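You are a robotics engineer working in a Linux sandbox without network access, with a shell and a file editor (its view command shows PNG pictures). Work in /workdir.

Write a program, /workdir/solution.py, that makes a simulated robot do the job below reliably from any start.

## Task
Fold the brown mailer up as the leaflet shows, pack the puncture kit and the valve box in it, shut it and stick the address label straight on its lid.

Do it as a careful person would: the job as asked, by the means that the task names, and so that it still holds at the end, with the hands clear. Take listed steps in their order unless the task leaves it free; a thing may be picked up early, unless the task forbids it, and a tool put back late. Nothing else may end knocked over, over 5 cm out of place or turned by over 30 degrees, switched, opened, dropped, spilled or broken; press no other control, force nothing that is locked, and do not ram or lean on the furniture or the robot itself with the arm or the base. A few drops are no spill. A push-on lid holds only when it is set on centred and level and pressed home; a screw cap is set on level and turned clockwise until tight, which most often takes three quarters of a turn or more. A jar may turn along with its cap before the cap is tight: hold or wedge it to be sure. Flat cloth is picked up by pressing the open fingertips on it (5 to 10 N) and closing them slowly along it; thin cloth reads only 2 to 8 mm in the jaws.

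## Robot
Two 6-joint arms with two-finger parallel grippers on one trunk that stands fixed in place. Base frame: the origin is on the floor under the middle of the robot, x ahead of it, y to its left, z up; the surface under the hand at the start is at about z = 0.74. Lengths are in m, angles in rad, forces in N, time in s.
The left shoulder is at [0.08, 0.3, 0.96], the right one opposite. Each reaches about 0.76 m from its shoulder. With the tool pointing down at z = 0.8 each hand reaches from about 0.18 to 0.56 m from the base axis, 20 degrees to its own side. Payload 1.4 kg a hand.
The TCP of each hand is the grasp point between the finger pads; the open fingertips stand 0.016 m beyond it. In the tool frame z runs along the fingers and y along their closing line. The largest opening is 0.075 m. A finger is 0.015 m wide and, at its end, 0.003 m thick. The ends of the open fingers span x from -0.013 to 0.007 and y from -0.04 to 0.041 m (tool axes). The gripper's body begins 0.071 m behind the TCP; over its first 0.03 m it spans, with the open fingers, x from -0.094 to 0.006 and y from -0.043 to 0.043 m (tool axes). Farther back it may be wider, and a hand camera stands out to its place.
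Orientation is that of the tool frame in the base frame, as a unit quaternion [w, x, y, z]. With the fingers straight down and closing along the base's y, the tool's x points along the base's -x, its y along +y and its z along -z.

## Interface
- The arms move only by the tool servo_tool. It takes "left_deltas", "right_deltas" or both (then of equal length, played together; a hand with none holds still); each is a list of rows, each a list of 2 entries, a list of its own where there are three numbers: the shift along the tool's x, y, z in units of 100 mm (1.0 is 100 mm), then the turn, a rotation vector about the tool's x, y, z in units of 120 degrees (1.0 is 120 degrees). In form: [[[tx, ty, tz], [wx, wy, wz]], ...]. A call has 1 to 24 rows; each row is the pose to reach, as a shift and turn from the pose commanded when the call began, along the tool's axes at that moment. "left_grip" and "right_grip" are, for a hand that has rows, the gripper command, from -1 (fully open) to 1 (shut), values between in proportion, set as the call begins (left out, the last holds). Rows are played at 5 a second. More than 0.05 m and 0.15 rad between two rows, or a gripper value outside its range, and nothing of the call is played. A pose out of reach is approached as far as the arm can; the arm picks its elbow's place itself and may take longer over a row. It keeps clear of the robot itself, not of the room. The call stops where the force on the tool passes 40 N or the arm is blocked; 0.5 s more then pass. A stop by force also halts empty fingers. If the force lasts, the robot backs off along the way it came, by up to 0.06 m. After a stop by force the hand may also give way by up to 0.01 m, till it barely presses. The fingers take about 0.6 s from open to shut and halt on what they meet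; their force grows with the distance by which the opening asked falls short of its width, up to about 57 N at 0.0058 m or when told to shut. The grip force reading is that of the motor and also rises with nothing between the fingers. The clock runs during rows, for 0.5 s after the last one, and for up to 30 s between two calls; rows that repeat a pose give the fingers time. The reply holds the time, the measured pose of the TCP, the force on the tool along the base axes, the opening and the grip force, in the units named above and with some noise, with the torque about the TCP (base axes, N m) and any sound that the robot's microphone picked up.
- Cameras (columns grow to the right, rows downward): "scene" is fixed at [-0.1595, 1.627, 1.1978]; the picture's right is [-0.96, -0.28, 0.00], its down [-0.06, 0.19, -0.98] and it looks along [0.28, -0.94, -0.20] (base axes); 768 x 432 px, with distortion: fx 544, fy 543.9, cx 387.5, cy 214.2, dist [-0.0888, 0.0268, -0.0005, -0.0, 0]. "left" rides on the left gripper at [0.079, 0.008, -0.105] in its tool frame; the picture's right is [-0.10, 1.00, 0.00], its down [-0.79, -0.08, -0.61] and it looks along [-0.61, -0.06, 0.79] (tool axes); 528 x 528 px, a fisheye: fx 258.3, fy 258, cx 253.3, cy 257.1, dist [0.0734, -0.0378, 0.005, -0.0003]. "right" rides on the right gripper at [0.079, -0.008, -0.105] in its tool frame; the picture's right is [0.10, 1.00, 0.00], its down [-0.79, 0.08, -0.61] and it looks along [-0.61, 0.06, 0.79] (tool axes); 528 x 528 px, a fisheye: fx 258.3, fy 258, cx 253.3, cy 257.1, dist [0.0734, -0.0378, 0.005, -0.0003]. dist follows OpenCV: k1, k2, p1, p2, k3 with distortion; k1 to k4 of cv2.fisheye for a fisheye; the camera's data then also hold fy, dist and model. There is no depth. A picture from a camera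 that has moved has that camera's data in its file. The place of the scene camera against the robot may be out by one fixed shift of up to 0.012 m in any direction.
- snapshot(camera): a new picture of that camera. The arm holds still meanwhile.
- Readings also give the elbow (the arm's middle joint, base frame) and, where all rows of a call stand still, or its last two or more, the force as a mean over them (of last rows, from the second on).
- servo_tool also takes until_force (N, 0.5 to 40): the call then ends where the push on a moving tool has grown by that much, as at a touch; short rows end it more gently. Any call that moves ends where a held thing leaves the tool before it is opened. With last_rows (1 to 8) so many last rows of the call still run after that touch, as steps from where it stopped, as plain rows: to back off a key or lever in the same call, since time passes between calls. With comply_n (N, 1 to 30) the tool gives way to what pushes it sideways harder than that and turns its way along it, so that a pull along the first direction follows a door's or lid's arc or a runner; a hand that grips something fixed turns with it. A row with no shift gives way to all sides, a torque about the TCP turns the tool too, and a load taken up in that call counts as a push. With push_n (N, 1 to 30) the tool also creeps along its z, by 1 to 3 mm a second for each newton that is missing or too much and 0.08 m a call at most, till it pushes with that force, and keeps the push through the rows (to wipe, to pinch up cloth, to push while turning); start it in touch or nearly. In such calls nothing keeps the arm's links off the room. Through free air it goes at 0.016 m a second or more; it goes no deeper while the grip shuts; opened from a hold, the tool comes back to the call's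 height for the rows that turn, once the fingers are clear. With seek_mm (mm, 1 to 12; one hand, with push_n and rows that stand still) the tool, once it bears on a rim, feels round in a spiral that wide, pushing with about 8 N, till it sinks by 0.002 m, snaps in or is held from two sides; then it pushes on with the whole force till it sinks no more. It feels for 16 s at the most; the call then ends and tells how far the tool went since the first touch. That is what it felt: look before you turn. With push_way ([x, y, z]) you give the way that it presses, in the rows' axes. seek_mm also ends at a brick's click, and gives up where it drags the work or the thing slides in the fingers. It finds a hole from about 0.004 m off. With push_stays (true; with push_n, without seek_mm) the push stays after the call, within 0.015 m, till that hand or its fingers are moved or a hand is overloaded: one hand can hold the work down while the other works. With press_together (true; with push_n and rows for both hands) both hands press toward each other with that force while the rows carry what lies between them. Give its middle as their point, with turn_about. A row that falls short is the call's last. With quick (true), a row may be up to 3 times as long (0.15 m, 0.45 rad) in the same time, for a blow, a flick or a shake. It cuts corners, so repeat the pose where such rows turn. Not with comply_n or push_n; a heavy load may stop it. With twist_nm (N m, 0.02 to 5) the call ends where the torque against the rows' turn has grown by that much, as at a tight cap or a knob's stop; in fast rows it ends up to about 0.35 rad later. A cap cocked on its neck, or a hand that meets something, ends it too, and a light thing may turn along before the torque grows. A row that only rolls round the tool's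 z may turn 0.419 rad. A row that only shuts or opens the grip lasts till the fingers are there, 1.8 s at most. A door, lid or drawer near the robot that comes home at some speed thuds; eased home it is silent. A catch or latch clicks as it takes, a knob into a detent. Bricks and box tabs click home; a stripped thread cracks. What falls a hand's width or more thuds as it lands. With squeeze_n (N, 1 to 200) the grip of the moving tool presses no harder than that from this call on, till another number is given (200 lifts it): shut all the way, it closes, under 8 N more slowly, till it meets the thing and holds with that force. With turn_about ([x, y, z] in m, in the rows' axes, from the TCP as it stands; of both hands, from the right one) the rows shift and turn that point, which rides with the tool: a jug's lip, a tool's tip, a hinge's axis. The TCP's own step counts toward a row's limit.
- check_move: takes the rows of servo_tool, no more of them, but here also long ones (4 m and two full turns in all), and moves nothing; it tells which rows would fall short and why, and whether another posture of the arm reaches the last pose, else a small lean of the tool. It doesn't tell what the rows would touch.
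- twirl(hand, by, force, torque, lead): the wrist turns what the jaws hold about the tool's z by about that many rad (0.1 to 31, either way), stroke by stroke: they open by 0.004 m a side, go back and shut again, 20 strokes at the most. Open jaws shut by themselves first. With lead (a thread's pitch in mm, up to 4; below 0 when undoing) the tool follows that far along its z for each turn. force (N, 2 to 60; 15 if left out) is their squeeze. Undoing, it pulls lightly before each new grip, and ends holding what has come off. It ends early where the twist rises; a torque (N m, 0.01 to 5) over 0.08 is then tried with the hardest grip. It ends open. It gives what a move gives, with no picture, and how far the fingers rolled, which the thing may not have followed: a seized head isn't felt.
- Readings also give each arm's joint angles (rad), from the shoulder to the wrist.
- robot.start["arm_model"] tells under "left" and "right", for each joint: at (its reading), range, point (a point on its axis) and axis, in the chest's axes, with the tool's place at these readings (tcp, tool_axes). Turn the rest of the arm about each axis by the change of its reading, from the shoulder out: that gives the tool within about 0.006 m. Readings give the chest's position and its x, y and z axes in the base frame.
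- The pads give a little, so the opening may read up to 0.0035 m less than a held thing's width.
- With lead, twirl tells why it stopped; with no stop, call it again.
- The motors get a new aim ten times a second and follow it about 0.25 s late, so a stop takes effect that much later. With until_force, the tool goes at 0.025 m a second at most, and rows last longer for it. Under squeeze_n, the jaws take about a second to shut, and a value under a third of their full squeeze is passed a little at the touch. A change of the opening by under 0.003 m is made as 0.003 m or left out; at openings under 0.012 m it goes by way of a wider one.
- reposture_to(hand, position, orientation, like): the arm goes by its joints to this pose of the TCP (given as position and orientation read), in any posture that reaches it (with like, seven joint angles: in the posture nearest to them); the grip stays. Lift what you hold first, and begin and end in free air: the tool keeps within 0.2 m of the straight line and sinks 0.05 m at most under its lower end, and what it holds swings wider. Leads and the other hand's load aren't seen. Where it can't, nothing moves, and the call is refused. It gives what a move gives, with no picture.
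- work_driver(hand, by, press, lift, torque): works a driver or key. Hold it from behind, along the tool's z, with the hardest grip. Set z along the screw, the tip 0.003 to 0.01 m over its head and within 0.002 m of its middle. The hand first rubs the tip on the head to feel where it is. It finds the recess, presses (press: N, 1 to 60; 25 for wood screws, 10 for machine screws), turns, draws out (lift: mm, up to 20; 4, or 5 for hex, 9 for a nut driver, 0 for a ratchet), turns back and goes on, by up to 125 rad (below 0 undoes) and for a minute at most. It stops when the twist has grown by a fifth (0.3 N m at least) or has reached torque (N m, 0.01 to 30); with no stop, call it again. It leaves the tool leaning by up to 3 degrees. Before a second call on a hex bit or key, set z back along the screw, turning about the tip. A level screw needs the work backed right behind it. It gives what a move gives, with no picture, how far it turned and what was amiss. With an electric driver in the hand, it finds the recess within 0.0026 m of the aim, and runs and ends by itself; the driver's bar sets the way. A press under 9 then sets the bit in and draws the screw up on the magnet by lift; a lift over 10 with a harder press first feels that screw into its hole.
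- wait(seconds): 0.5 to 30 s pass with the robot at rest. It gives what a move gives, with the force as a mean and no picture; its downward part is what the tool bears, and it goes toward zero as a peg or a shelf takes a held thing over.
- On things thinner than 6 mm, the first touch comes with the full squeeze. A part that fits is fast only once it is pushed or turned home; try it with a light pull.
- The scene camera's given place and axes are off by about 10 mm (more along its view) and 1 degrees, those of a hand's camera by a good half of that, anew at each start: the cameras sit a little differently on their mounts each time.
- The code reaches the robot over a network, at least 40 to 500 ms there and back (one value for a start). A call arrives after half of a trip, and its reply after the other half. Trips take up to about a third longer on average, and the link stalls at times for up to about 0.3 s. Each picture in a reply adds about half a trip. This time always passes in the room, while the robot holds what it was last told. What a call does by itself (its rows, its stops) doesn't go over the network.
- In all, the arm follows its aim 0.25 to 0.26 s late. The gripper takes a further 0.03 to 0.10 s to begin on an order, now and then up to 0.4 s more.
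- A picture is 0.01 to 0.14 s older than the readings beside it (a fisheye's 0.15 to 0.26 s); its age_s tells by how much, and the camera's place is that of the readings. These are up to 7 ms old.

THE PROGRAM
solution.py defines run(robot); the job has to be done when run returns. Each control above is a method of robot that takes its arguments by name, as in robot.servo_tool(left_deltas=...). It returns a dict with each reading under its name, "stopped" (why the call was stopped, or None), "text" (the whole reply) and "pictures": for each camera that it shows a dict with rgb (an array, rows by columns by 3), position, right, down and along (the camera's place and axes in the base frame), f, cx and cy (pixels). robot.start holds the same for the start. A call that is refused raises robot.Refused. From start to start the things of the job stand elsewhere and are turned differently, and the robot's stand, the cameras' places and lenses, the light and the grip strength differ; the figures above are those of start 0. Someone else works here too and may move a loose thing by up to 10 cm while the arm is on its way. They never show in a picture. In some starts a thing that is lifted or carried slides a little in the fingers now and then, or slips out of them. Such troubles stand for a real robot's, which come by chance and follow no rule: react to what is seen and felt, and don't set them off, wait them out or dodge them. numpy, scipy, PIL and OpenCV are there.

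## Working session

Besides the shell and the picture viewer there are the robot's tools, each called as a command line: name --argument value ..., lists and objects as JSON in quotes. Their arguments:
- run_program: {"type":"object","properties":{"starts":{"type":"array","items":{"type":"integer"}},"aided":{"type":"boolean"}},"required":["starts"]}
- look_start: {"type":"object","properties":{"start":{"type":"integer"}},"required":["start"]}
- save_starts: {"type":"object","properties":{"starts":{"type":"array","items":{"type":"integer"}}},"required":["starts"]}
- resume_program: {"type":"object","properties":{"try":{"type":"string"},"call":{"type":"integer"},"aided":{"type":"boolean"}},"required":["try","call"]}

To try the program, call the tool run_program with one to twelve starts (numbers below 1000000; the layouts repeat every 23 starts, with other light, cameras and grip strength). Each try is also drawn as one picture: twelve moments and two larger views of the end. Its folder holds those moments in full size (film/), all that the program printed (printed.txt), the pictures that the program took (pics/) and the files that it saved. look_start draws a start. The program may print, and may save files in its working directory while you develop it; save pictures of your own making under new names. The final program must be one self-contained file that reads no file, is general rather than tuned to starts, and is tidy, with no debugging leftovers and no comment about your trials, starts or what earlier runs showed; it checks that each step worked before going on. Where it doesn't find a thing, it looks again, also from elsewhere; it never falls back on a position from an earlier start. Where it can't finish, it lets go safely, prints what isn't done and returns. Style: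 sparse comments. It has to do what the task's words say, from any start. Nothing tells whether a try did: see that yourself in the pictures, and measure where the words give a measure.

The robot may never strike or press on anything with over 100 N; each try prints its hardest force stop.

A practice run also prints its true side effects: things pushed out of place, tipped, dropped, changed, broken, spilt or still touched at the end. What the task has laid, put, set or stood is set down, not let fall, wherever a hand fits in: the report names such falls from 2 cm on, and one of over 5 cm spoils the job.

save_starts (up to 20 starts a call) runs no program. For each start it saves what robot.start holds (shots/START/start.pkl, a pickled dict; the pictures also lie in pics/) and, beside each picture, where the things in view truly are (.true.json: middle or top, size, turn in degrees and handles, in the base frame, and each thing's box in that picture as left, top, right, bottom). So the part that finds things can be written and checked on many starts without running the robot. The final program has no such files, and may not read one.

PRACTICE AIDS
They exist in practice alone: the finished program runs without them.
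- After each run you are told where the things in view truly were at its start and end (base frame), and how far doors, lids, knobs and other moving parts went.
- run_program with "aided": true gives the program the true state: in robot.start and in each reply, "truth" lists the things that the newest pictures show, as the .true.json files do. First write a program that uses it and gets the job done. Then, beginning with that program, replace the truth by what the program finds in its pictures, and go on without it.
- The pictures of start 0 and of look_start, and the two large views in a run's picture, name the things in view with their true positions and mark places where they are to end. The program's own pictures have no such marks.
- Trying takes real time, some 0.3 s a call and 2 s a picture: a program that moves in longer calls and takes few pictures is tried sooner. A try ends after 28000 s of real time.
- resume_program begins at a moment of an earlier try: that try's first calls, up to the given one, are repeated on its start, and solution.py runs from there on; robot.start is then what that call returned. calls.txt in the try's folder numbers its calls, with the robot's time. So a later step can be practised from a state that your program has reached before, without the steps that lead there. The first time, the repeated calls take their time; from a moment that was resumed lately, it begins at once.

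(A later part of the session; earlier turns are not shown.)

run_program --starts '[0]' --aided true

```text
start 0: the program ran to its end; ended at 12 s after 10 calls; force stops 0; side effects: none; picture: runs/003_start0/film.png
truly, at the start (base frame, m): brown mailer middle [0.346, 0.094, 0.741], turned -104.0 degrees; puncture kit middle [0.233, 0.359, 0.748], turned 91.0 degrees; brown mailer inside top [0.35, 0.093, 0.743], turned -104.0 degrees; valve box middle [0.433, 0.349, 0.748], turned -11.0 degrees; address label middle [0.428, -0.119, 0.815], turned -107.0 degrees; brown mailer right wall top middle [0.31, -0.044, 0.741], turned to 0.0 degrees (shut 90.0, open 0.0); brown mailer right outer wall middle [0.318, -0.014, 0.741], turned to 0.0 degrees (shut 90.0, open 0.0); brown mailer right front ear middle [0.234, 0.012, 0.741], turned to -0.0 degrees (shut 90.0, open 0.0); brown mailer right inner wall middle [0.303, -0.073, 0.741], turned to 0.0 degrees (shut 90.0, open 0.0); brown mailer left inner wall middle [0.389, 0.26, 0.741], turned to 0.0 degrees (shut 90.0, open 0.0); brown mailer left wall top middle [0.381, 0.231, 0.741], turned to 0.0 degrees (shut 90.0, open 0.0); brown mailer left front ear middle [0.288, 0.219, 0.741], turned to -0.0 degrees (shut 90.0, open 0.0); brown mailer left outer wall middle [0.374, 0.201, 0.741], turned to 0.0 degrees (shut 90.0, open 0.0); brown mailer right back ear middle [0.404, -0.032, 0.741], turned to 0.0 degrees (shut 90.0, open 0.0); brown mailer front wall middle [0.26, 0.116, 0.741], turned to 0.0 degrees (shut 90.0, open 0.0); brown mailer left back ear middle [0.458, 0.175, 0.741], turned to 0.0 degrees (shut 90.0, open 0.0)
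truly, at the end (base frame, m): brown mailer middle [0.346, 0.094, 0.741], turned -104.0 degrees; puncture kit middle [0.233, 0.359, 0.748], turned 91.0 degrees; brown mailer inside top [0.35, 0.093, 0.743], turned -104.0 degrees; valve box middle [0.433, 0.349, 0.748], turned -11.0 degrees; address label middle [0.428, -0.119, 0.815], turned -107.0 degrees; brown mailer right outer wall middle [0.318, -0.014, 0.741], turned to 0.0 degrees (shut 90.0, open 0.0); brown mailer back wall middle [0.432, 0.071, 0.741], turned to -0.0 degrees (shut 90.0, open 0.0); brown mailer right back ear middle [0.404, -0.032, 0.741], turned to 0.0 degrees (shut 90.0, open 0.0); brown mailer right wall top middle [0.31, -0.044, 0.741], turned to 0.0 degrees (shut 90.0, open 0.0); brown mailer front wall middle [0.26, 0.116, 0.741], turned to 0.0 degrees (shut 90.0, open 0.0); brown mailer right front ear middle [0.234, 0.012, 0.741], turned to -0.0 degrees (shut 90.0, open 0.0); brown mailer right inner wall middle [0.303, -0.073, 0.741], turned to 0.0 degrees (shut 90.0, open 0.0); brown mailer left outer wall middle [0.374, 0.201, 0.741], turned to 0.0 degrees (shut 90.0, open 0.0); label feeder middle [0.453, -0.127, 0.777], turned -107.0 degrees; brown mailer lid middle [0.517, 0.049, 0.741], turned to -0.0 degrees (shut 90.0, open 0.0); brown mailer left back ear middle [0.458, 0.175, 0.741], turned to 0.0 degrees (shut 90.0, open 0.0)
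truly, parts that move: brown mailer right wall top turns from 90 (shut) to 0 (open) degrees: 0 at the start, 0 to 0 on the way, 0 at the end; brown mailer right outer wall turns from 90 (shut) to 0 (open) degrees: 0 at the start, 0 to 0 on the way, 0 at the end; brown mailer right front ear turns from 90 (shut) to 0 (open) degrees: -0 at the start, -0 to -0 on the way, -0 at the end; brown mailer right inner wall turns from 90 (shut) to 0 (open) degrees: 0 at the start, 0 to 0 on the way, 0 at the end; brown mailer left inner wall turns from 90 (shut) to 0 (open) degrees: 0 at the start, 0 to 0 on the way, 0 at the end; brown mailer left wall top turns from 90 (shut) to 0 (open) degrees: 0 at the start, 0 to 0 on the way, 0 at the end; brown mailer left front ear turns from 90 (shut) to 0 (open) degrees: -0 at the start, -0 to -0 on the way, -0 at the end; brown mailer left outer wall turns from 90 (shut) to 0 (open) degrees: 0 at the start, 0 to 0 on the way, 0 at the end
: [0.3488, 0.3014, 0.9559]
left_orientation: [0.002, 0.003, 1.0, 0.0]
left_force: [0.1, 0.2, 0.2]
left_torque: [0.0, 0.02, 0.02]
left_finger_gap: 0.0749
left_grasp_force: 0.1
left_joint angles: [-0.003, 0.23, 0.0, 1.663, 1.244, 1.571, -0.009]
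left_elbow: [0.14, 0.3, 1.217]
right_position: [0.5518, -0.2452, 0.9717]
right_orientation: [0.144, 0.0, 0.99, 0.003]
right_force: [-0.8, -0.4, -1.0]
right_torque: [0.04, -0.04, 0.02]
right_finger_gap: 0.0749
right_grasp_force: 0.0
right_joint angles: [0.11, 1.033, 0.0, 0.283, 1.538, 1.595, 0.105]
right_elbow: [0.3052, -0.2729, 1.095]
right hand out of reach, approached as far as the arm can: row 2 (row 2: joint 4 at its end (1 is at the shoulder); short by 0.017 m and 0.0 rad)
right joints allow a turn about the tool's z of: [1.92, -2.094]
chest position: [0.0001, 0.0, 0.96]
chest axes: [[1.0, 0.0, 0.0], [0.0, 1.0, 0.0], [0.0, 0.0, 1.0]] []
goal [ 0.35 -0.15  1.  ] time_s: 9.0
left_position: [0.3488, 0.3014, 0.9559]
left_orientation: [0.002, 0.003, 1.0, 0.0]
left_force: [1.1, -0.1, 0.2]
left_torque: [0.0, -0.02, 0.0]
left_finger_gap: 0.0749
left_grasp_force: 0.0
left_joint angles: [-0.003, 0.23, 0.0, 1.663, 1.244, 1.571, -0.009]
left_elbow: [0.14, 0.3, 1.217]
right_position: [0.2782, -0.2428, 1.0094]
right_orientation: [0.056, -0.001, 0.998, 0.001]
right_force: [2.6, 0.3, 2.2]
right_torque: [0.0, -0.02, 0.01]
right_finger_gap: 0.0749
right_grasp_force: 0.0
right_joint angles: [0.23, -0.108, 0.0, 1.798, 1.342, 1.593, 0.227]
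right_elbow: [0.052, -0.3021, 1.2219]
right joints allow a turn about the tool's z of: [1.92, -2.443]
chest position: [0.0001, 0.0, 0.96]
chest axes: [[1.0, 0.0, 0.0], [0.0, 1.0, 0.0], [0.0, 0.0, 1.0]] []
goal [0.35 0.05 0.97] time_s: 11.7
left_position: [0.3492, 0.0514, 0.9705]
left_orientation: [0.001, 0.003, 1.0, -0.006]
left_force: [-3.4, 3.4, -1.2]
left_torque: [-0.04, 0.03, -0.05]
left_finger_gap: 0.0
left_grasp_force: 41.1
left_joint angles: [0.639, 0.571, 0.0, 1.124, 1.436, 1.562, 0.632]
left_elbow: [0.1909, 0.2029, 1.1821]
right_position: [0.2777, -0.2426, 1.0088]
right_orientation: [0.055, -0.001, 0.998, 0.001]
right_force: [2.0, 0.4, 1.2]
right_torque: [0.03, -0.01, 0.03]
right_finger_gap: 0.0749
right_grasp_force: 0.1
right_joint angles: [0.23, -0.108, 0.0, 1.799, 1.344, 1.593, 0.227]
right_elbow: [0.052, -0.3021, 1.2219]
left joints allow a turn about the tool's z of: [2.793, -1.396]
chest position: [0.0001, 0.0, 0.96]
chest axes: [[1.0, 0.0, 0.0], [0.0, 1.0, 0.0], [0.0, 0.0, 1.0]] []
```

```bash
cd /workdir; ls -R runs/003_start0; cat runs/003_start0/calls.txt; head -c 1500 runs/003_start0/printed.txt; cd runs/003_start0/pics; python3 -c "
import cv2, numpy as np, glob
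f=sorted(glob.glob('*.png')); print(f)
f=[x for x in f if not x.startswith('000')]
ims=[cv2.imread(x) for x in f]
ims=ims+[ims[0]*0]*(6-len(ims))
cv2.imwrite('/workdir/tmp/a.png',np.vstack([np.hstack(ims[:3]),np.hstack(ims[3:6])]))
"
```

```text
runs/003_start0:
calls.txt
film
film.png
pics
printed.txt
solution.py

runs/003_start0/film:
00_0s.png
01_0s.png
02_6s.png
03_6s.png
04_6s.png
05_6s.png
06_12s.png
07_12s.png
08_12s.png
09_12s.png
10_12s.png
11_12s.png

runs/003_start0/pics:
000_left.json
000_left.png
000_right.json
000_right.png
000_scene.json
000_scene.png
002_right.json
002_right.png
004_right.json
004_right.png
007_right.json
007_right.png
011_right.json
011_right.png
012_left.json
012_left.png
1 3.0 s servo_tool
2 3.2 s snapshot
3 4.6 s servo_tool
4 4.8 s snapshot
5 6.0 s servo_tool
6 6.2 s snapshot
7 9.0 s servo_tool
8 11.7 s servo_tool
9 11.9 s snapshot
10 12.1 s snapshot
['Refused', 'start']
goal [ 0.5 -0.3  1. ] time_s: 3.0
left_position: [0.3488, 0.3013, 0.9559]
left_orientation: [0.002, 0.004, 1.0, 0.0]
left_force: [0.0, 0.2, -0.2]
left_torque: [0.03, 0.01, 0.04]
left_finger_gap: 0.0749
left_grasp_force: 0.1
left_joint angles: [-0.003, 0.23, 0.0, 1.663, 1.244, 1.571, -0.009]
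left_elbow: [0.14, 0.3, 1.217]
right_position: [0.4967, -0.2982, 1.0032]
right_orientation: [0.174, 0.001, 0.985, -0.003]
right_force: [0.2, 0.4, 0.7]
right_torque: [-0.04, 0.04, -0.04]
right_finger_gap: 0.0749
right_grasp_force: 0.1
right_joint angles: [0.005, 0.511, 0.0, 1.084, 1.197, 1.58, 0.007]
right_elbow: [0.209, -0.299, 1.1902]
right joints allow a turn about the tool's z of: [2.094, -2.094]
chest position: [0.0001, 0.0, 0.96]
chest axes: [[1.0, 0.0, 0.0], [0.0, 1.0, 0.0], [0.0, 0.0, 1.0]] []
goal [ 0.62 -0.25  0.93] time_s: 4.6
left_position: [0.3488, 0.3014, 0.9559]
left_orientation: [0.002, 0.003, 1.0, 0.0]
left_force: [0.2, -0.2, -0.1]
left_torque: [-0.01, -0.03, 0.0]
left_finger_gap: 0.0749
left_grasp_force: 0.1
left_joint angles: [-0.003, 0.23, 0.0, 1.663, 1.244, 1.571, -0.009]
left_elbow: [0.14, 0.3, 1.217]
right_position: [0.5521, -0.2785, 0.9795]
right_orientation: [0.149, 0.001, 0.989, 0.001]
right_force: [-0.9, -0.4, -0.6]
right_torque: [0.0, -0.01, 0.03]
right_finger_gap: 0.0749
right_grasp_force: 0.0
right_joint angles: [0.044, 0.986, 0.0, 0.346, 1.511, 1.581, 0.044]
right_elbow: [0.3, -0.29, 1.106]
right hand out of reach, approached as far as the['000_left.png', '000_right.png', '000_scene.png', '002_right.png', '004_right.png', '007_right.png', '011_right.png', '012_left.png']
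```

View /workdir/tmp/a.png

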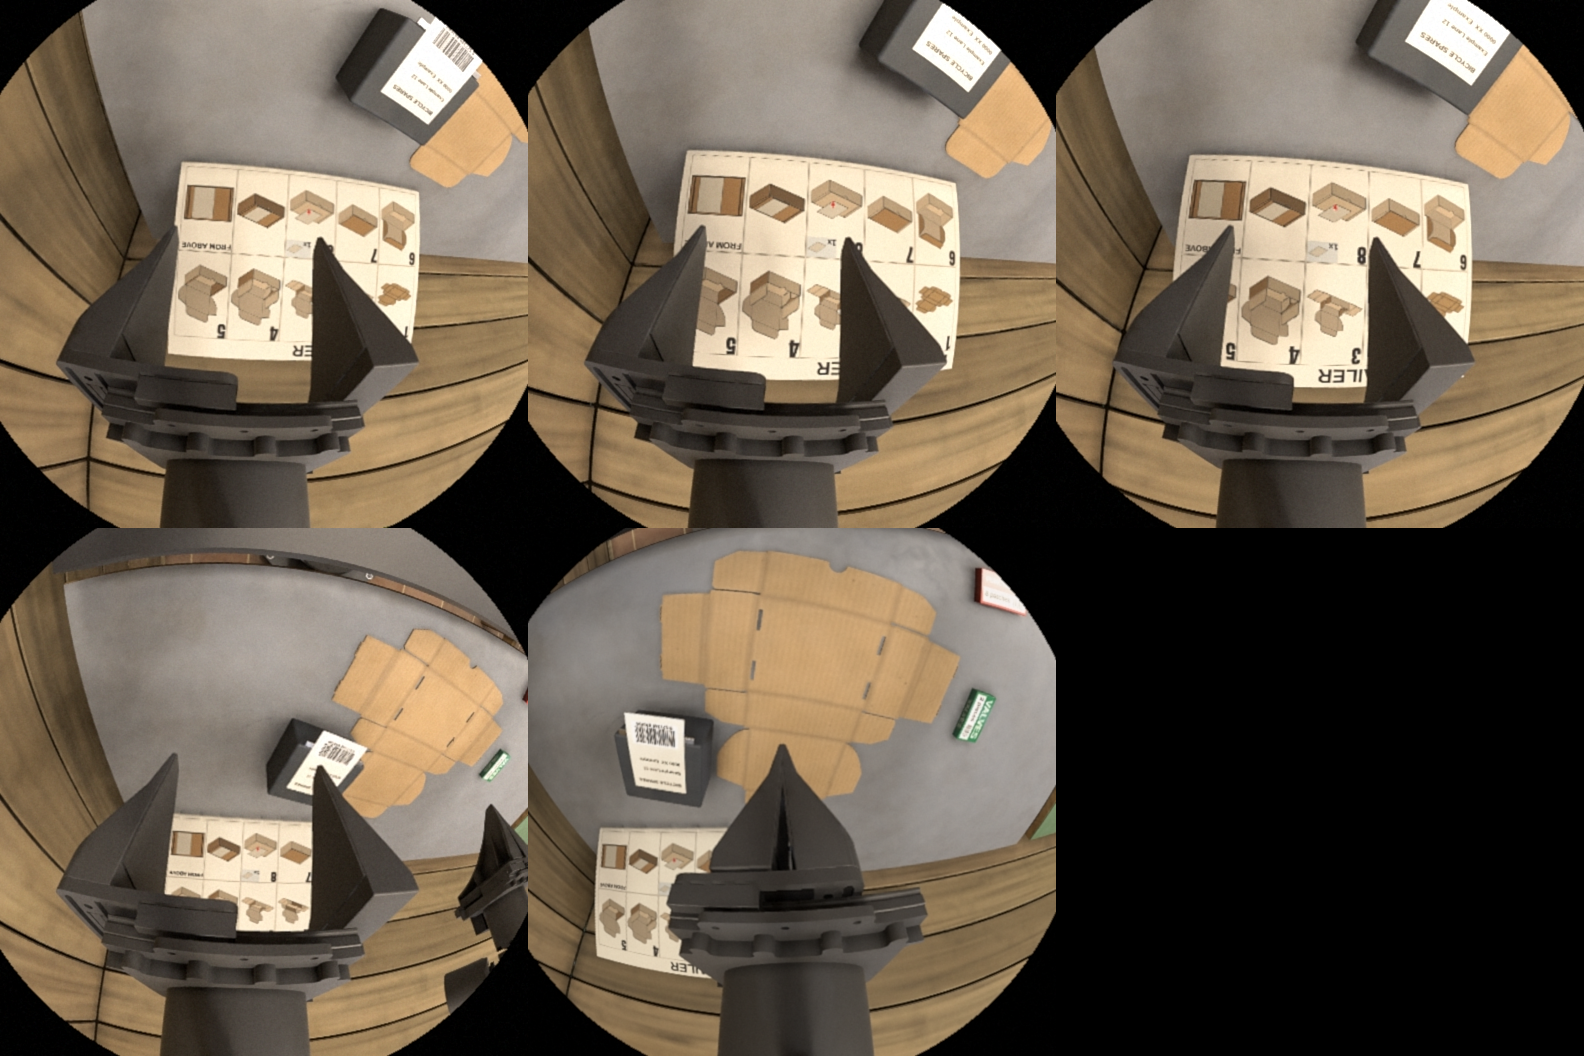

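```bash
mkdir -p /workdir/dev && cd /workdir/dev; cat > geo.py <<'EOF'
import numpy as np, cv2, json, pickle
from scipy.spatial.transform import Rotation as Rot
def q2R(q): return Rot.from_quat([q[1],q[2],q[3],q[0]]).as_matrix()
DOWN=np.diag([-1.,1,-1])
def Rz(a): return Rot.from_euler('z',a,degrees=True).as_matrix()
def Ry(a): return Rot.from_euler('y',a,degrees=True).as_matrix()
def Rx(a): return Rot.from_euler('x',a,degrees=True).as_matrix()
class Cam:
    def __init__(s,j):
        s.p=np.array(j['position'],float); R=np.array([j['right'],j['down'],j['along']],float).T
        u,_,v=np.linalg.svd(R); s.R=u@v
        s.f=np.array([j['f'],j.get('fy',j['f'])]); s.c=np.array([j['cx'],j['cy']]); s.k=np.array(j['dist'],float); s.model=j['model']
    def proj(s,P):
        X=(np.atleast_2d(P)-s.p)@s.R
        if s.model=='fisheye':
            r=np.hypot(X[:,0],X[:,1]); th=np.arctan2(r,X[:,2]); t2=th*th
            d=th*(1+t2*(s.k[0]+t2*(s.k[1]+t2*(s.k[2]+t2*s.k[3]))))
            return X[:,:2]*(d/np.maximum(r,1e-12))[:,None]*s.f+s.c
        K=np.array([[s.f[0],0,s.c[0]],[0,s.f[1],s.c[1]],[0,0,1]])
        return cv2.projectPoints(X,np.zeros(3),np.zeros(3),K,s.k)[0][:,0]
    def ray(s,uv):
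        m=(np.atleast_2d(uv)-s.c)/s.f
        if s.model=='fisheye':
            d=np.hypot(m[:,0],m[:,1]); th=d.copy()
            for _ in range(12):
                t2=th*th; th=d/(1+t2*(s.k[0]+t2*(s.k[1]+t2*(s.k[2]+t2*s.k[3]))))
            v=np.c_[m*(np.sin(th)/np.maximum(d,1e-12))[:,None],np.cos(th)]
        else:
            m=cv2.undistortPoints(m.reshape(-1,1,2).astype(float),np.eye(3),s.k)[:,0]
            v=np.c_[m,np.ones(len(m))]; v/=np.linalg.norm(v,axis=1)[:,None]
        return v@s.R.T
    def onz(s,uv,z):
        v=s.ray(uv); return s.p+v*((z-s.p[2])/v[:,2])[:,None]
def load(path):
    return cv2.imread(path+'.png'),Cam(json.load(open(path+'.json')))
def warp(im,cam,o,ex,ey,w,h):
    X,Y=np.meshgrid(np.arange(w),np.arange(h))
    P=np.array(o)+X.reshape(-1,1)*np.array(ex)+Y.reshape(-1,1)*np.array(ey)
    uv=cam.proj(P).astype(np.float32).reshape(h,w,2)
    return cv2.remap(im,uv[...,0],uv[...,1],cv2.INTER_CUBIC)
def tri(rays):
    A=np.zeros((3,3)); b=np.zeros(3)
    for p,v in rays:
        M=np.eye(3)-np.outer(v,v); A+=M; b+=M@p
    return np.linalg.solve(A,b)
EOF
python3 -c "
from geo import *
_,a=load('../runs/003_start0/pics/002_right'); _,b=load('../runs/003_start0/pics/012_left'); _,c=load('../runs/003_start0/pics/011_right');_,s=load('../runs/003_start0/pics/000_scene')
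print(tri([(a.p,a.ray([181,162])[0]),(b.p,b.ray([599-528,828-528])[0])]))
print(tri([(a.p,a.ray([168,353])[0]),(b.p,b.ray([596-528,955-528])[0])]))
print(a.onz([[181,162],[418,190]],0.745))
"
cd ..; cat > solution.py <<'EOF'
import numpy as np, cv2
from scipy.spatial.transform import Rotation as Rot

def q2R(q): return Rot.from_quat([q[1],q[2],q[3],q[0]]).as_matrix()
DOWN=np.diag([-1.,1,-1])
def Rz(a): return Rot.from_euler('z',a,degrees=True).as_matrix()
def Ry(a): return Rot.from_euler('y',a,degrees=True).as_matrix()
def Rx(a): return Rot.from_euler('x',a,degrees=True).as_matrix()

def run(robot):
    s=robot.start
    cmd={h:(np.array(s[h+'_position']),q2R(s[h+'_orientation'])) for h in ('left','right')}
    def go(h,p,R,grip=None):
        p0,R0=cmd[h]; p=np.array(p,float)
        d=R0.T@(p-p0); w=Rot.from_matrix(R0.T@R).as_rotvec()
        n=int(max(1,np.ceil(max(np.linalg.norm(d)/0.03,np.linalg.norm(w)/0.12))))
        rows=[[list(d*k/n/0.1),list(w*k/n/np.radians(120))] for k in range(1,n+1)]
        kw={h+'_deltas':rows}
        if grip is not None: kw[h+'_grip']=grip
        r=robot.servo_tool(**kw)
        cmd[h]=(p,R)
        print(p,r[h+'_position'],r['stopped'])
        return r
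    go('right',[0.5,-0.3,1.05],Ry(-50)@DOWN,1)
    for y in (-0.36,-0.26,-0.16):
        go('right',[0.68,y,1.04],Ry(-60)@DOWN)
        robot.snapshot(camera='right')
    for y in (-0.16,-0.26,-0.36):
        go('right',[0.66,y,0.97],Ry(-60)@DOWN)
        robot.snapshot(camera='right')
EOF
```

```text
[ 0.63840285 -0.41481259  0.73306284]
[ 0.77533277 -0.40110448  0.99785694]
[[ 0.6427581  -0.41084667  0.745     ]
 [ 0.63670431  0.00200583  0.745     ]]
```

run_program --starts '[0]'

```text
start 0: the program ran to its end; ended at 15 s after 13 calls; force stops 0; side effects: none; picture: runs/004_start0/film.png
truly, at the start (base frame, m): brown mailer middle [0.346, 0.094, 0.741], turned -104.0 degrees; puncture kit middle [0.233, 0.359, 0.748], turned 91.0 degrees; brown mailer inside top [0.35, 0.093, 0.743], turned -104.0 degrees; valve box middle [0.433, 0.349, 0.748], turned -11.0 degrees; address label middle [0.428, -0.119, 0.815], turned -107.0 degrees; brown mailer right wall top middle [0.31, -0.044, 0.741], turned to 0.0 degrees (shut 90.0, open 0.0); brown mailer right outer wall middle [0.318, -0.014, 0.741], turned to 0.0 degrees (shut 90.0, open 0.0); brown mailer right front ear middle [0.234, 0.012, 0.741], turned to -0.0 degrees (shut 90.0, open 0.0); brown mailer right inner wall middle [0.303, -0.073, 0.741], turned to 0.0 degrees (shut 90.0, open 0.0); brown mailer left inner wall middle [0.389, 0.26, 0.741], turned to 0.0 degrees (shut 90.0, open 0.0); brown mailer left wall top middle [0.381, 0.231, 0.741], turned to 0.0 degrees (shut 90.0, open 0.0); brown mailer left front ear middle [0.288, 0.219, 0.741], turned to -0.0 degrees (shut 90.0, open 0.0); brown mailer left outer wall middle [0.374, 0.201, 0.741], turned to 0.0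 degrees (shut 90.0, open 0.0); brown mailer right back ear middle [0.404, -0.032, 0.741], turned to 0.0 degrees (shut 90.0, open 0.0); brown mailer front wall middle [0.26, 0.116, 0.741], turned to 0.0 degrees (shut 90.0, open 0.0); brown mailer left back ear middle [0.458, 0.175, 0.741], turned to 0.0 degrees (shut 90.0, open 0.0)
truly, at the end (base frame, m): brown mailer middle [0.346, 0.094, 0.741], turned -104.0 degrees; puncture kit middle [0.233, 0.359, 0.748], turned 91.0 degrees; brown mailer inside top [0.35, 0.093, 0.743], turned -104.0 degrees; valve box middle [0.433, 0.349, 0.748], turned -11.0 degrees; address label middle [0.428, -0.119, 0.815], turned -107.0 degrees; brown mailer left inner wall middle [0.389, 0.26, 0.741], turned to 0.0 degrees (shut 90.0, open 0.0); brown mailer left wall top middle [0.381, 0.231, 0.741], turned to 0.0 degrees (shut 90.0, open 0.0); mailer leaflet middle [0.747, -0.196, 0.873], turned -92.0 degrees; brown mailer left front ear middle [0.288, 0.219, 0.741], turned to -0.0 degrees (shut 90.0, open 0.0); brown mailer left outer wall middle [0.374, 0.201, 0.741], turned to 0.0 degrees (shut 90.0, open 0.0); brown mailer left back ear middle [0.458, 0.175, 0.741], turned to 0.0 degrees (shut 90.0, open 0.0); brown mailer front wall middle [0.26, 0.116, 0.741], turned to 0.0 degrees (shut 90.0, open 0.0); brown mailer back wall middle [0.432, 0.071, 0.741], turned to -0.0 degrees (shut 90.0, open 0.0); brown mailer left lid wing middle [0.541, 0.138, 0.741], turned to 0.0 degrees (shut 90.0, open 0.0); label feeder middle [0.453, -0.127, 0.777], turned -107.0 degrees; brown mailer lid middle [0.517, 0.049, 0.741], turned to -0.0 degrees (shut 90.0, open 0.0)
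truly, parts that move: brown mailer right wall top turns from 90 (shut) to 0 (open) degrees: 0 at the start, 0 to 0 on the way, 0 at the end; brown mailer right outer wall turns from 90 (shut) to 0 (open) degrees: 0 at the start, 0 to 0 on the way, 0 at the end; brown mailer right front ear turns from 90 (shut) to 0 (open) degrees: -0 at the start, -0 to -0 on the way, -0 at the end; brown mailer right inner wall turns from 90 (shut) to 0 (open) degrees: 0 at the start, 0 to 0 on the way, 0 at the end; brown mailer left inner wall turns from 90 (shut) to 0 (open) degrees: 0 at the start, 0 to 0 on the way, 0 at the end; brown mailer left wall top turns from 90 (shut) to 0 (open) degrees: 0 at the start, 0 to 0 on the way, 0 at the end; brown mailer left front ear turns from 90 (shut) to 0 (open) degrees: -0 at the start, -0 to -0 on the way, -0 at the end; brown mailer left outer wall turns from 90 (shut) to 0 (open) degrees: 0 at the start, 0 to 0 on the way, 0 at the end
[ 0.5  -0.3   1.05] [0.4974, -0.2993, 1.0548] None
[ 0.68 -0.36  1.04] [0.6759, -0.3575, 1.0431] None
[ 0.68 -0.26  1.04] [0.6789, -0.2627, 1.0444] None
[ 0.68 -0.16  1.04] [0.6787, -0.1618, 1.0439] None
[ 0.66 -0.16  0.97] [0.6617, -0.1627, 0.9626] None
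[ 0.66 -0.26  0.97] [0.6612, -0.2601, 0.9636] None
[ 0.66 -0.36  0.97] [0.6579, -0.3591, 0.9626] None
```

```bash
cd /workdir/dev; python3 -c "
from geo import *
import glob
d=sorted(glob.glob('../runs/*_start0'))[-1]
fs=sorted(glob.glob(d+'/pics/*_right.png'))[1:]
ey=np.array([0.64-0.775,0,0.735-1.0]); ey/=np.linalg.norm(ey)
out=[]
for f in fs:
    im,c=load(f[:-4])
    out.append(warp(im,c,np.array([0.775,0.02,1.0])-0.01*ey,np.array([0,-1,0])*0.0005,ey*0.0005,900,640))
cv2.imwrite('../tmp/a.png',np.vstack([np.hstack([out[0],out[5]]),np.hstack([out[1],out[4]]),np.hstack([out[2],out[3]])]))
"
```

```text
(no output)
```

View /workdir/tmp/a.png

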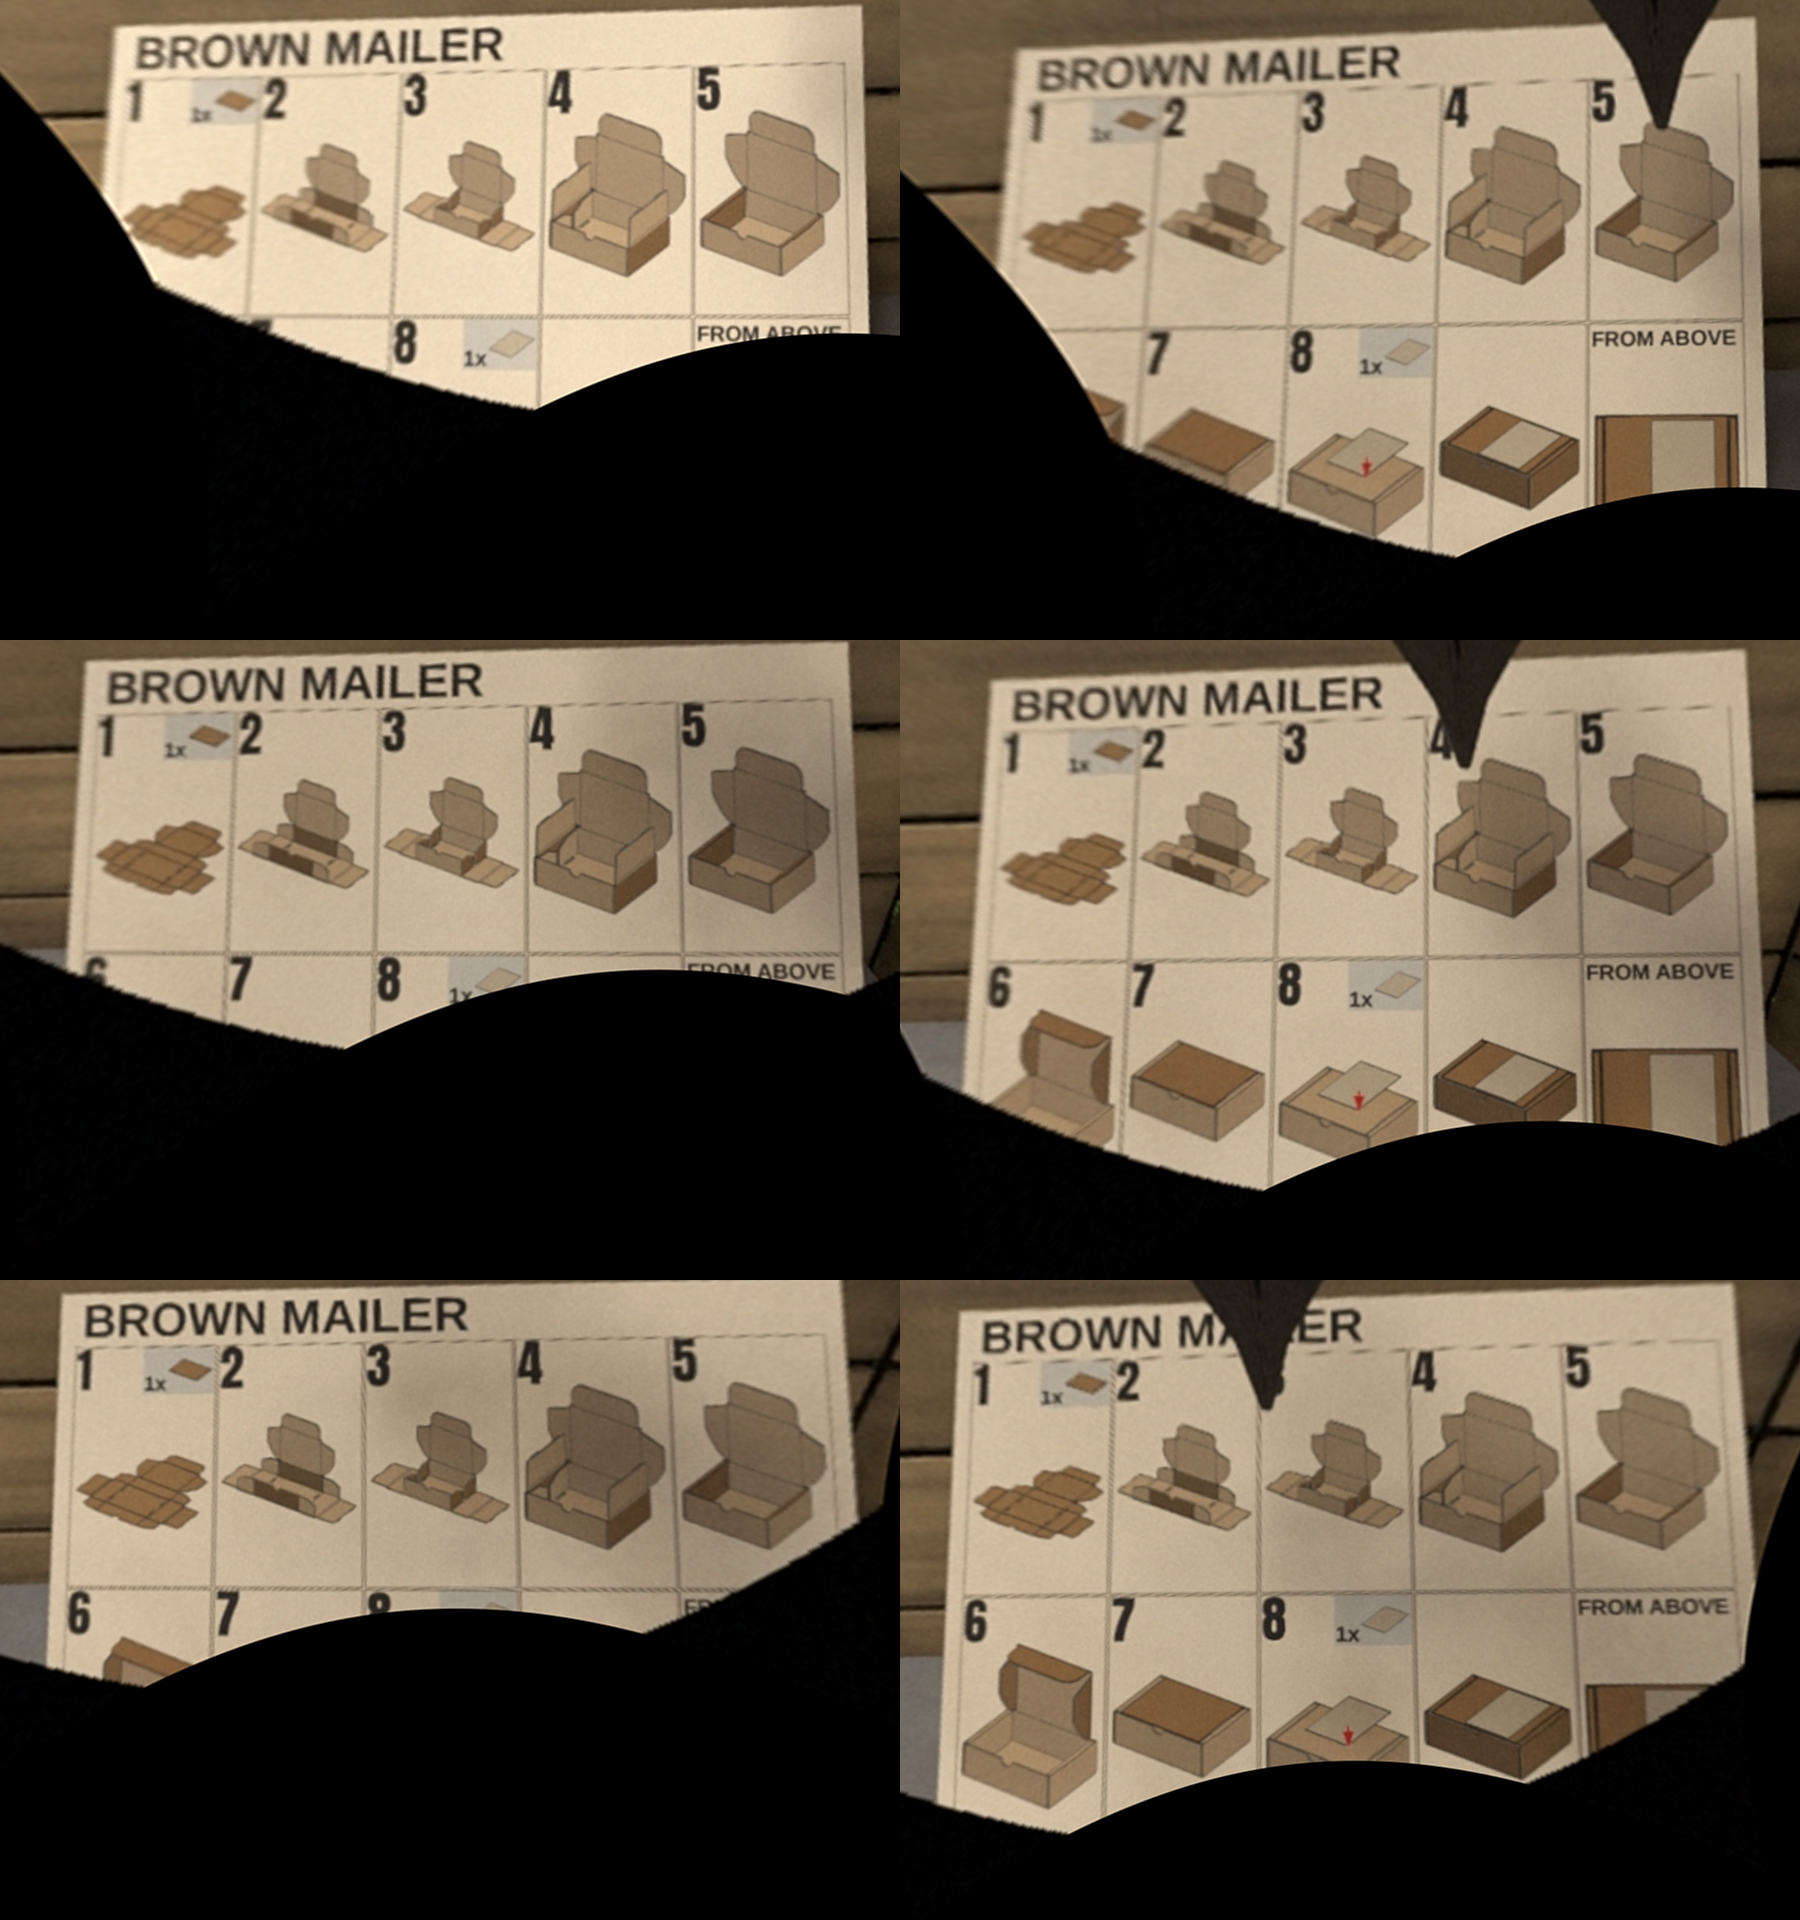

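```bash
cd /workdir/dev; cat > meas.py <<'EOF'
from geo import *
import collections
acc=collections.defaultdict(list)
for s in range(20):
    seen={}
    for c in ['scene','left','right']:
        for t in json.load(open(f'../shots/{s}/pics/000_{c}.true.json'))['things']: seen[t['name']]=t
    m=seen['brown mailer']; R=Rz(m['yaw']); c=np.array(m['centre'])
    for n,t in seen.items():
        if 'pivot' in t:
            acc[n].append(np.r_[R.T@(t['centre']-c),R.T@(t['pivot']-c),R.T@np.array(t['axis'])*1e-3,R.T@(t.get('handles',[c])[0]-c),np.array(t['shut_open'])*1e-3])
        if n=='brown mailer inside': acc[n].append(R.T@(t['top']-c))
np.set_printoptions(precision=1,suppress=True,linewidth=200)
for n in sorted(acc): print(n[13:].ljust(17),len(acc[n]),np.mean(acc[n],0)*1000)
im,c=load('../runs/003_start0/pics/012_left')
R=Rz(-104.3); o=np.array([0.346,0.094,0.743])
k=0.0004
w=warp(im,c,o+R@[-0.22,0.3,0],R@[k,0,0],R@[0,-k,0],1100,1100)
im,c=load('../shots/1/pics/000_right')
R=Rz(-65); o=np.array([0.332,-0.006,0.743])
w2=warp(im,c,o+R@[-0.22,0.3,0],R@[k,0,0],R@[0,-k,0],1100,1100)
cv2.imwrite('../tmp/a.png',np.hstack([w,w2]))
EOF
python3 meas.py
```

```text
back wall         15 [-0.2 89.2  0.  -0.1 61.5  0.   1.   0.   0.   0.   0.   0.  90.   0. ]
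front wall        14 [  0.1 -88.8   0.    0.1 -61.6   0.   -1.   -0.    0.    0.    0.    0.   90.    0. ]
inside            20 [0.2 4.  2. ]
left back ear     11 [-107.    87.6    0.   -79.9   89.6    0.    -0.     1.     0.  -129.3   83.7    0.    90.     0. ]
left front ear    11 [-107.   -88.     0.   -79.8  -90.     0.    -0.     1.     0.  -129.2  -83.9    0.    90.     0. ]
left inner wall   10 [-172.     0.1    0.  -144.9    0.1    0.    -0.     1.     0.  -191.2    0.1    0.    90.     0. ]
left lid wing     9 [ -92.5  177.9    0.   -72.5  174.7    0.    -0.     1.     0.  -110.7  191.4    0.    90.     0. ]
left outer wall   12 [-110.9   -0.     0.   -83.2   -0.     0.    -0.     1.     0.     0.     0.     0.    90.     0. ]
left wall top     11 [-141.8   -0.     0.  -138.2   -0.1    0.    -0.     1.     0.     0.     0.     0.    90.     0. ]
lid               11 [ -0.5 176.5   0.   -0.3 116.6   0.    1.    0.    0.    0.    0.    0.   90.    0. ]
right back ear    17 [107.   88.    0.   79.8  90.    0.    0.   -1.    0.  129.4  84.    0.   90.    0. ]
right front ear   17 [107.4 -87.5   0.   80.1 -89.5   0.    0.   -1.    0.  129.8 -83.7   0.   90.    0. ]
right inner wall  18 [172.3   0.3   0.  145.3   0.1   0.    0.   -1.    0.  191.4   0.2   0.   90.    0. ]
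right lid wing    11 [ 91.6 178.5   0.   71.4 175.    0.    0.   -1.    0.  109.3 191.9   0.   90.    0. ]
right outer wall  19 [111.2   0.1   0.   83.4   0.2   0.    0.   -1.    0.    0.    0.    0.   90.    0. ]
right wall top    19 [142.    0.3   0.  138.5   0.3   0.    0.   -1.    0.    0.    0.    0.   90.    0. ]
tuck flap         7 [ -0.8 260.    0.   -0.9 236.2   0.    1.    0.    0.   -0.9 276.3   0.   90.    0. ]
```

View /workdir/tmp/a.png

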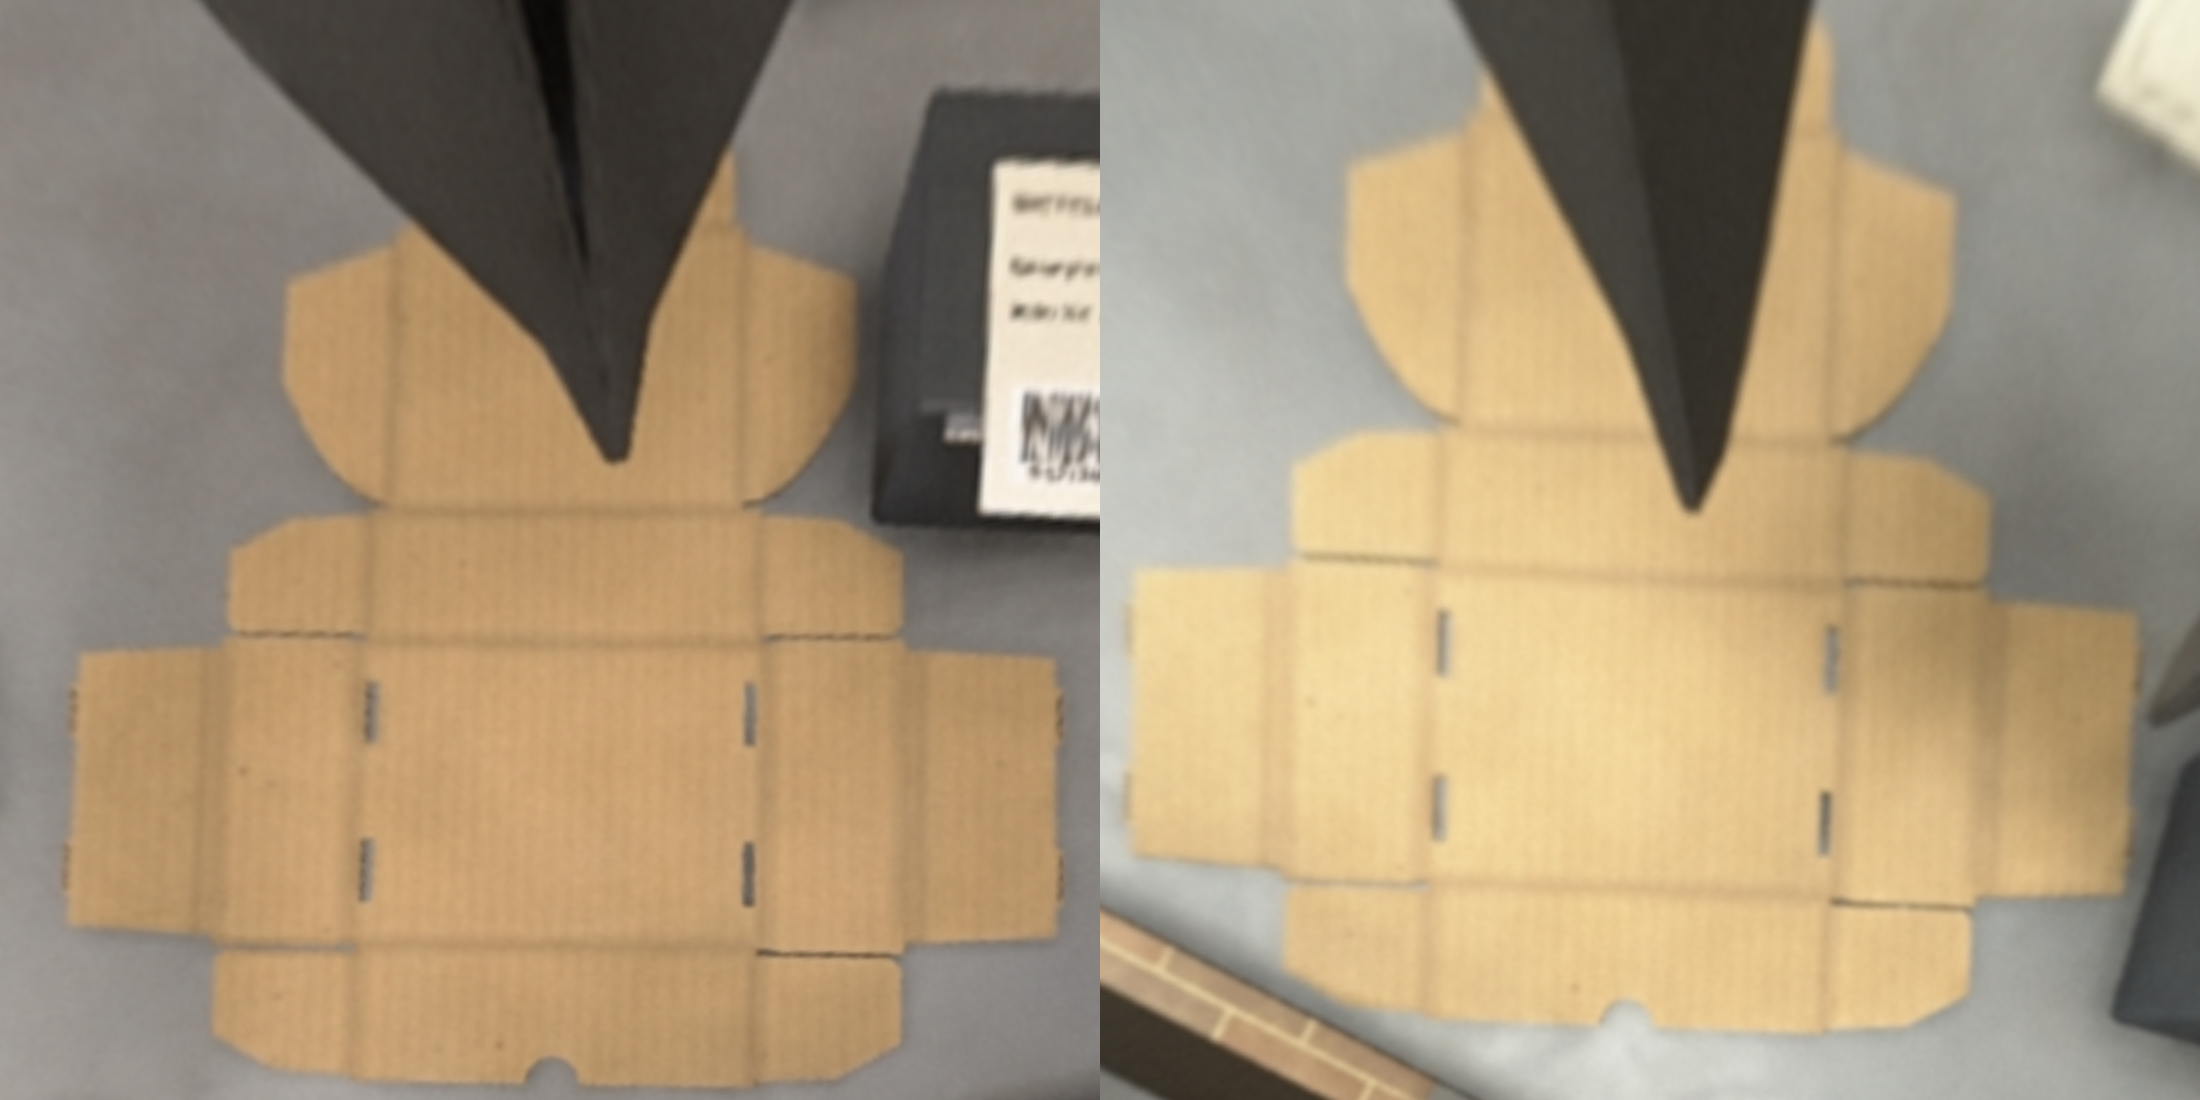

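```bash
cd /workdir
python3 -c "
import cv2
print(cv2.imread('runs/003_start0/film.png').shape, cv2.imread('runs/003_start0/film/06_12s.png').shape)"
```

```text
(1000, 1280, 3) (400, 640, 3)
```

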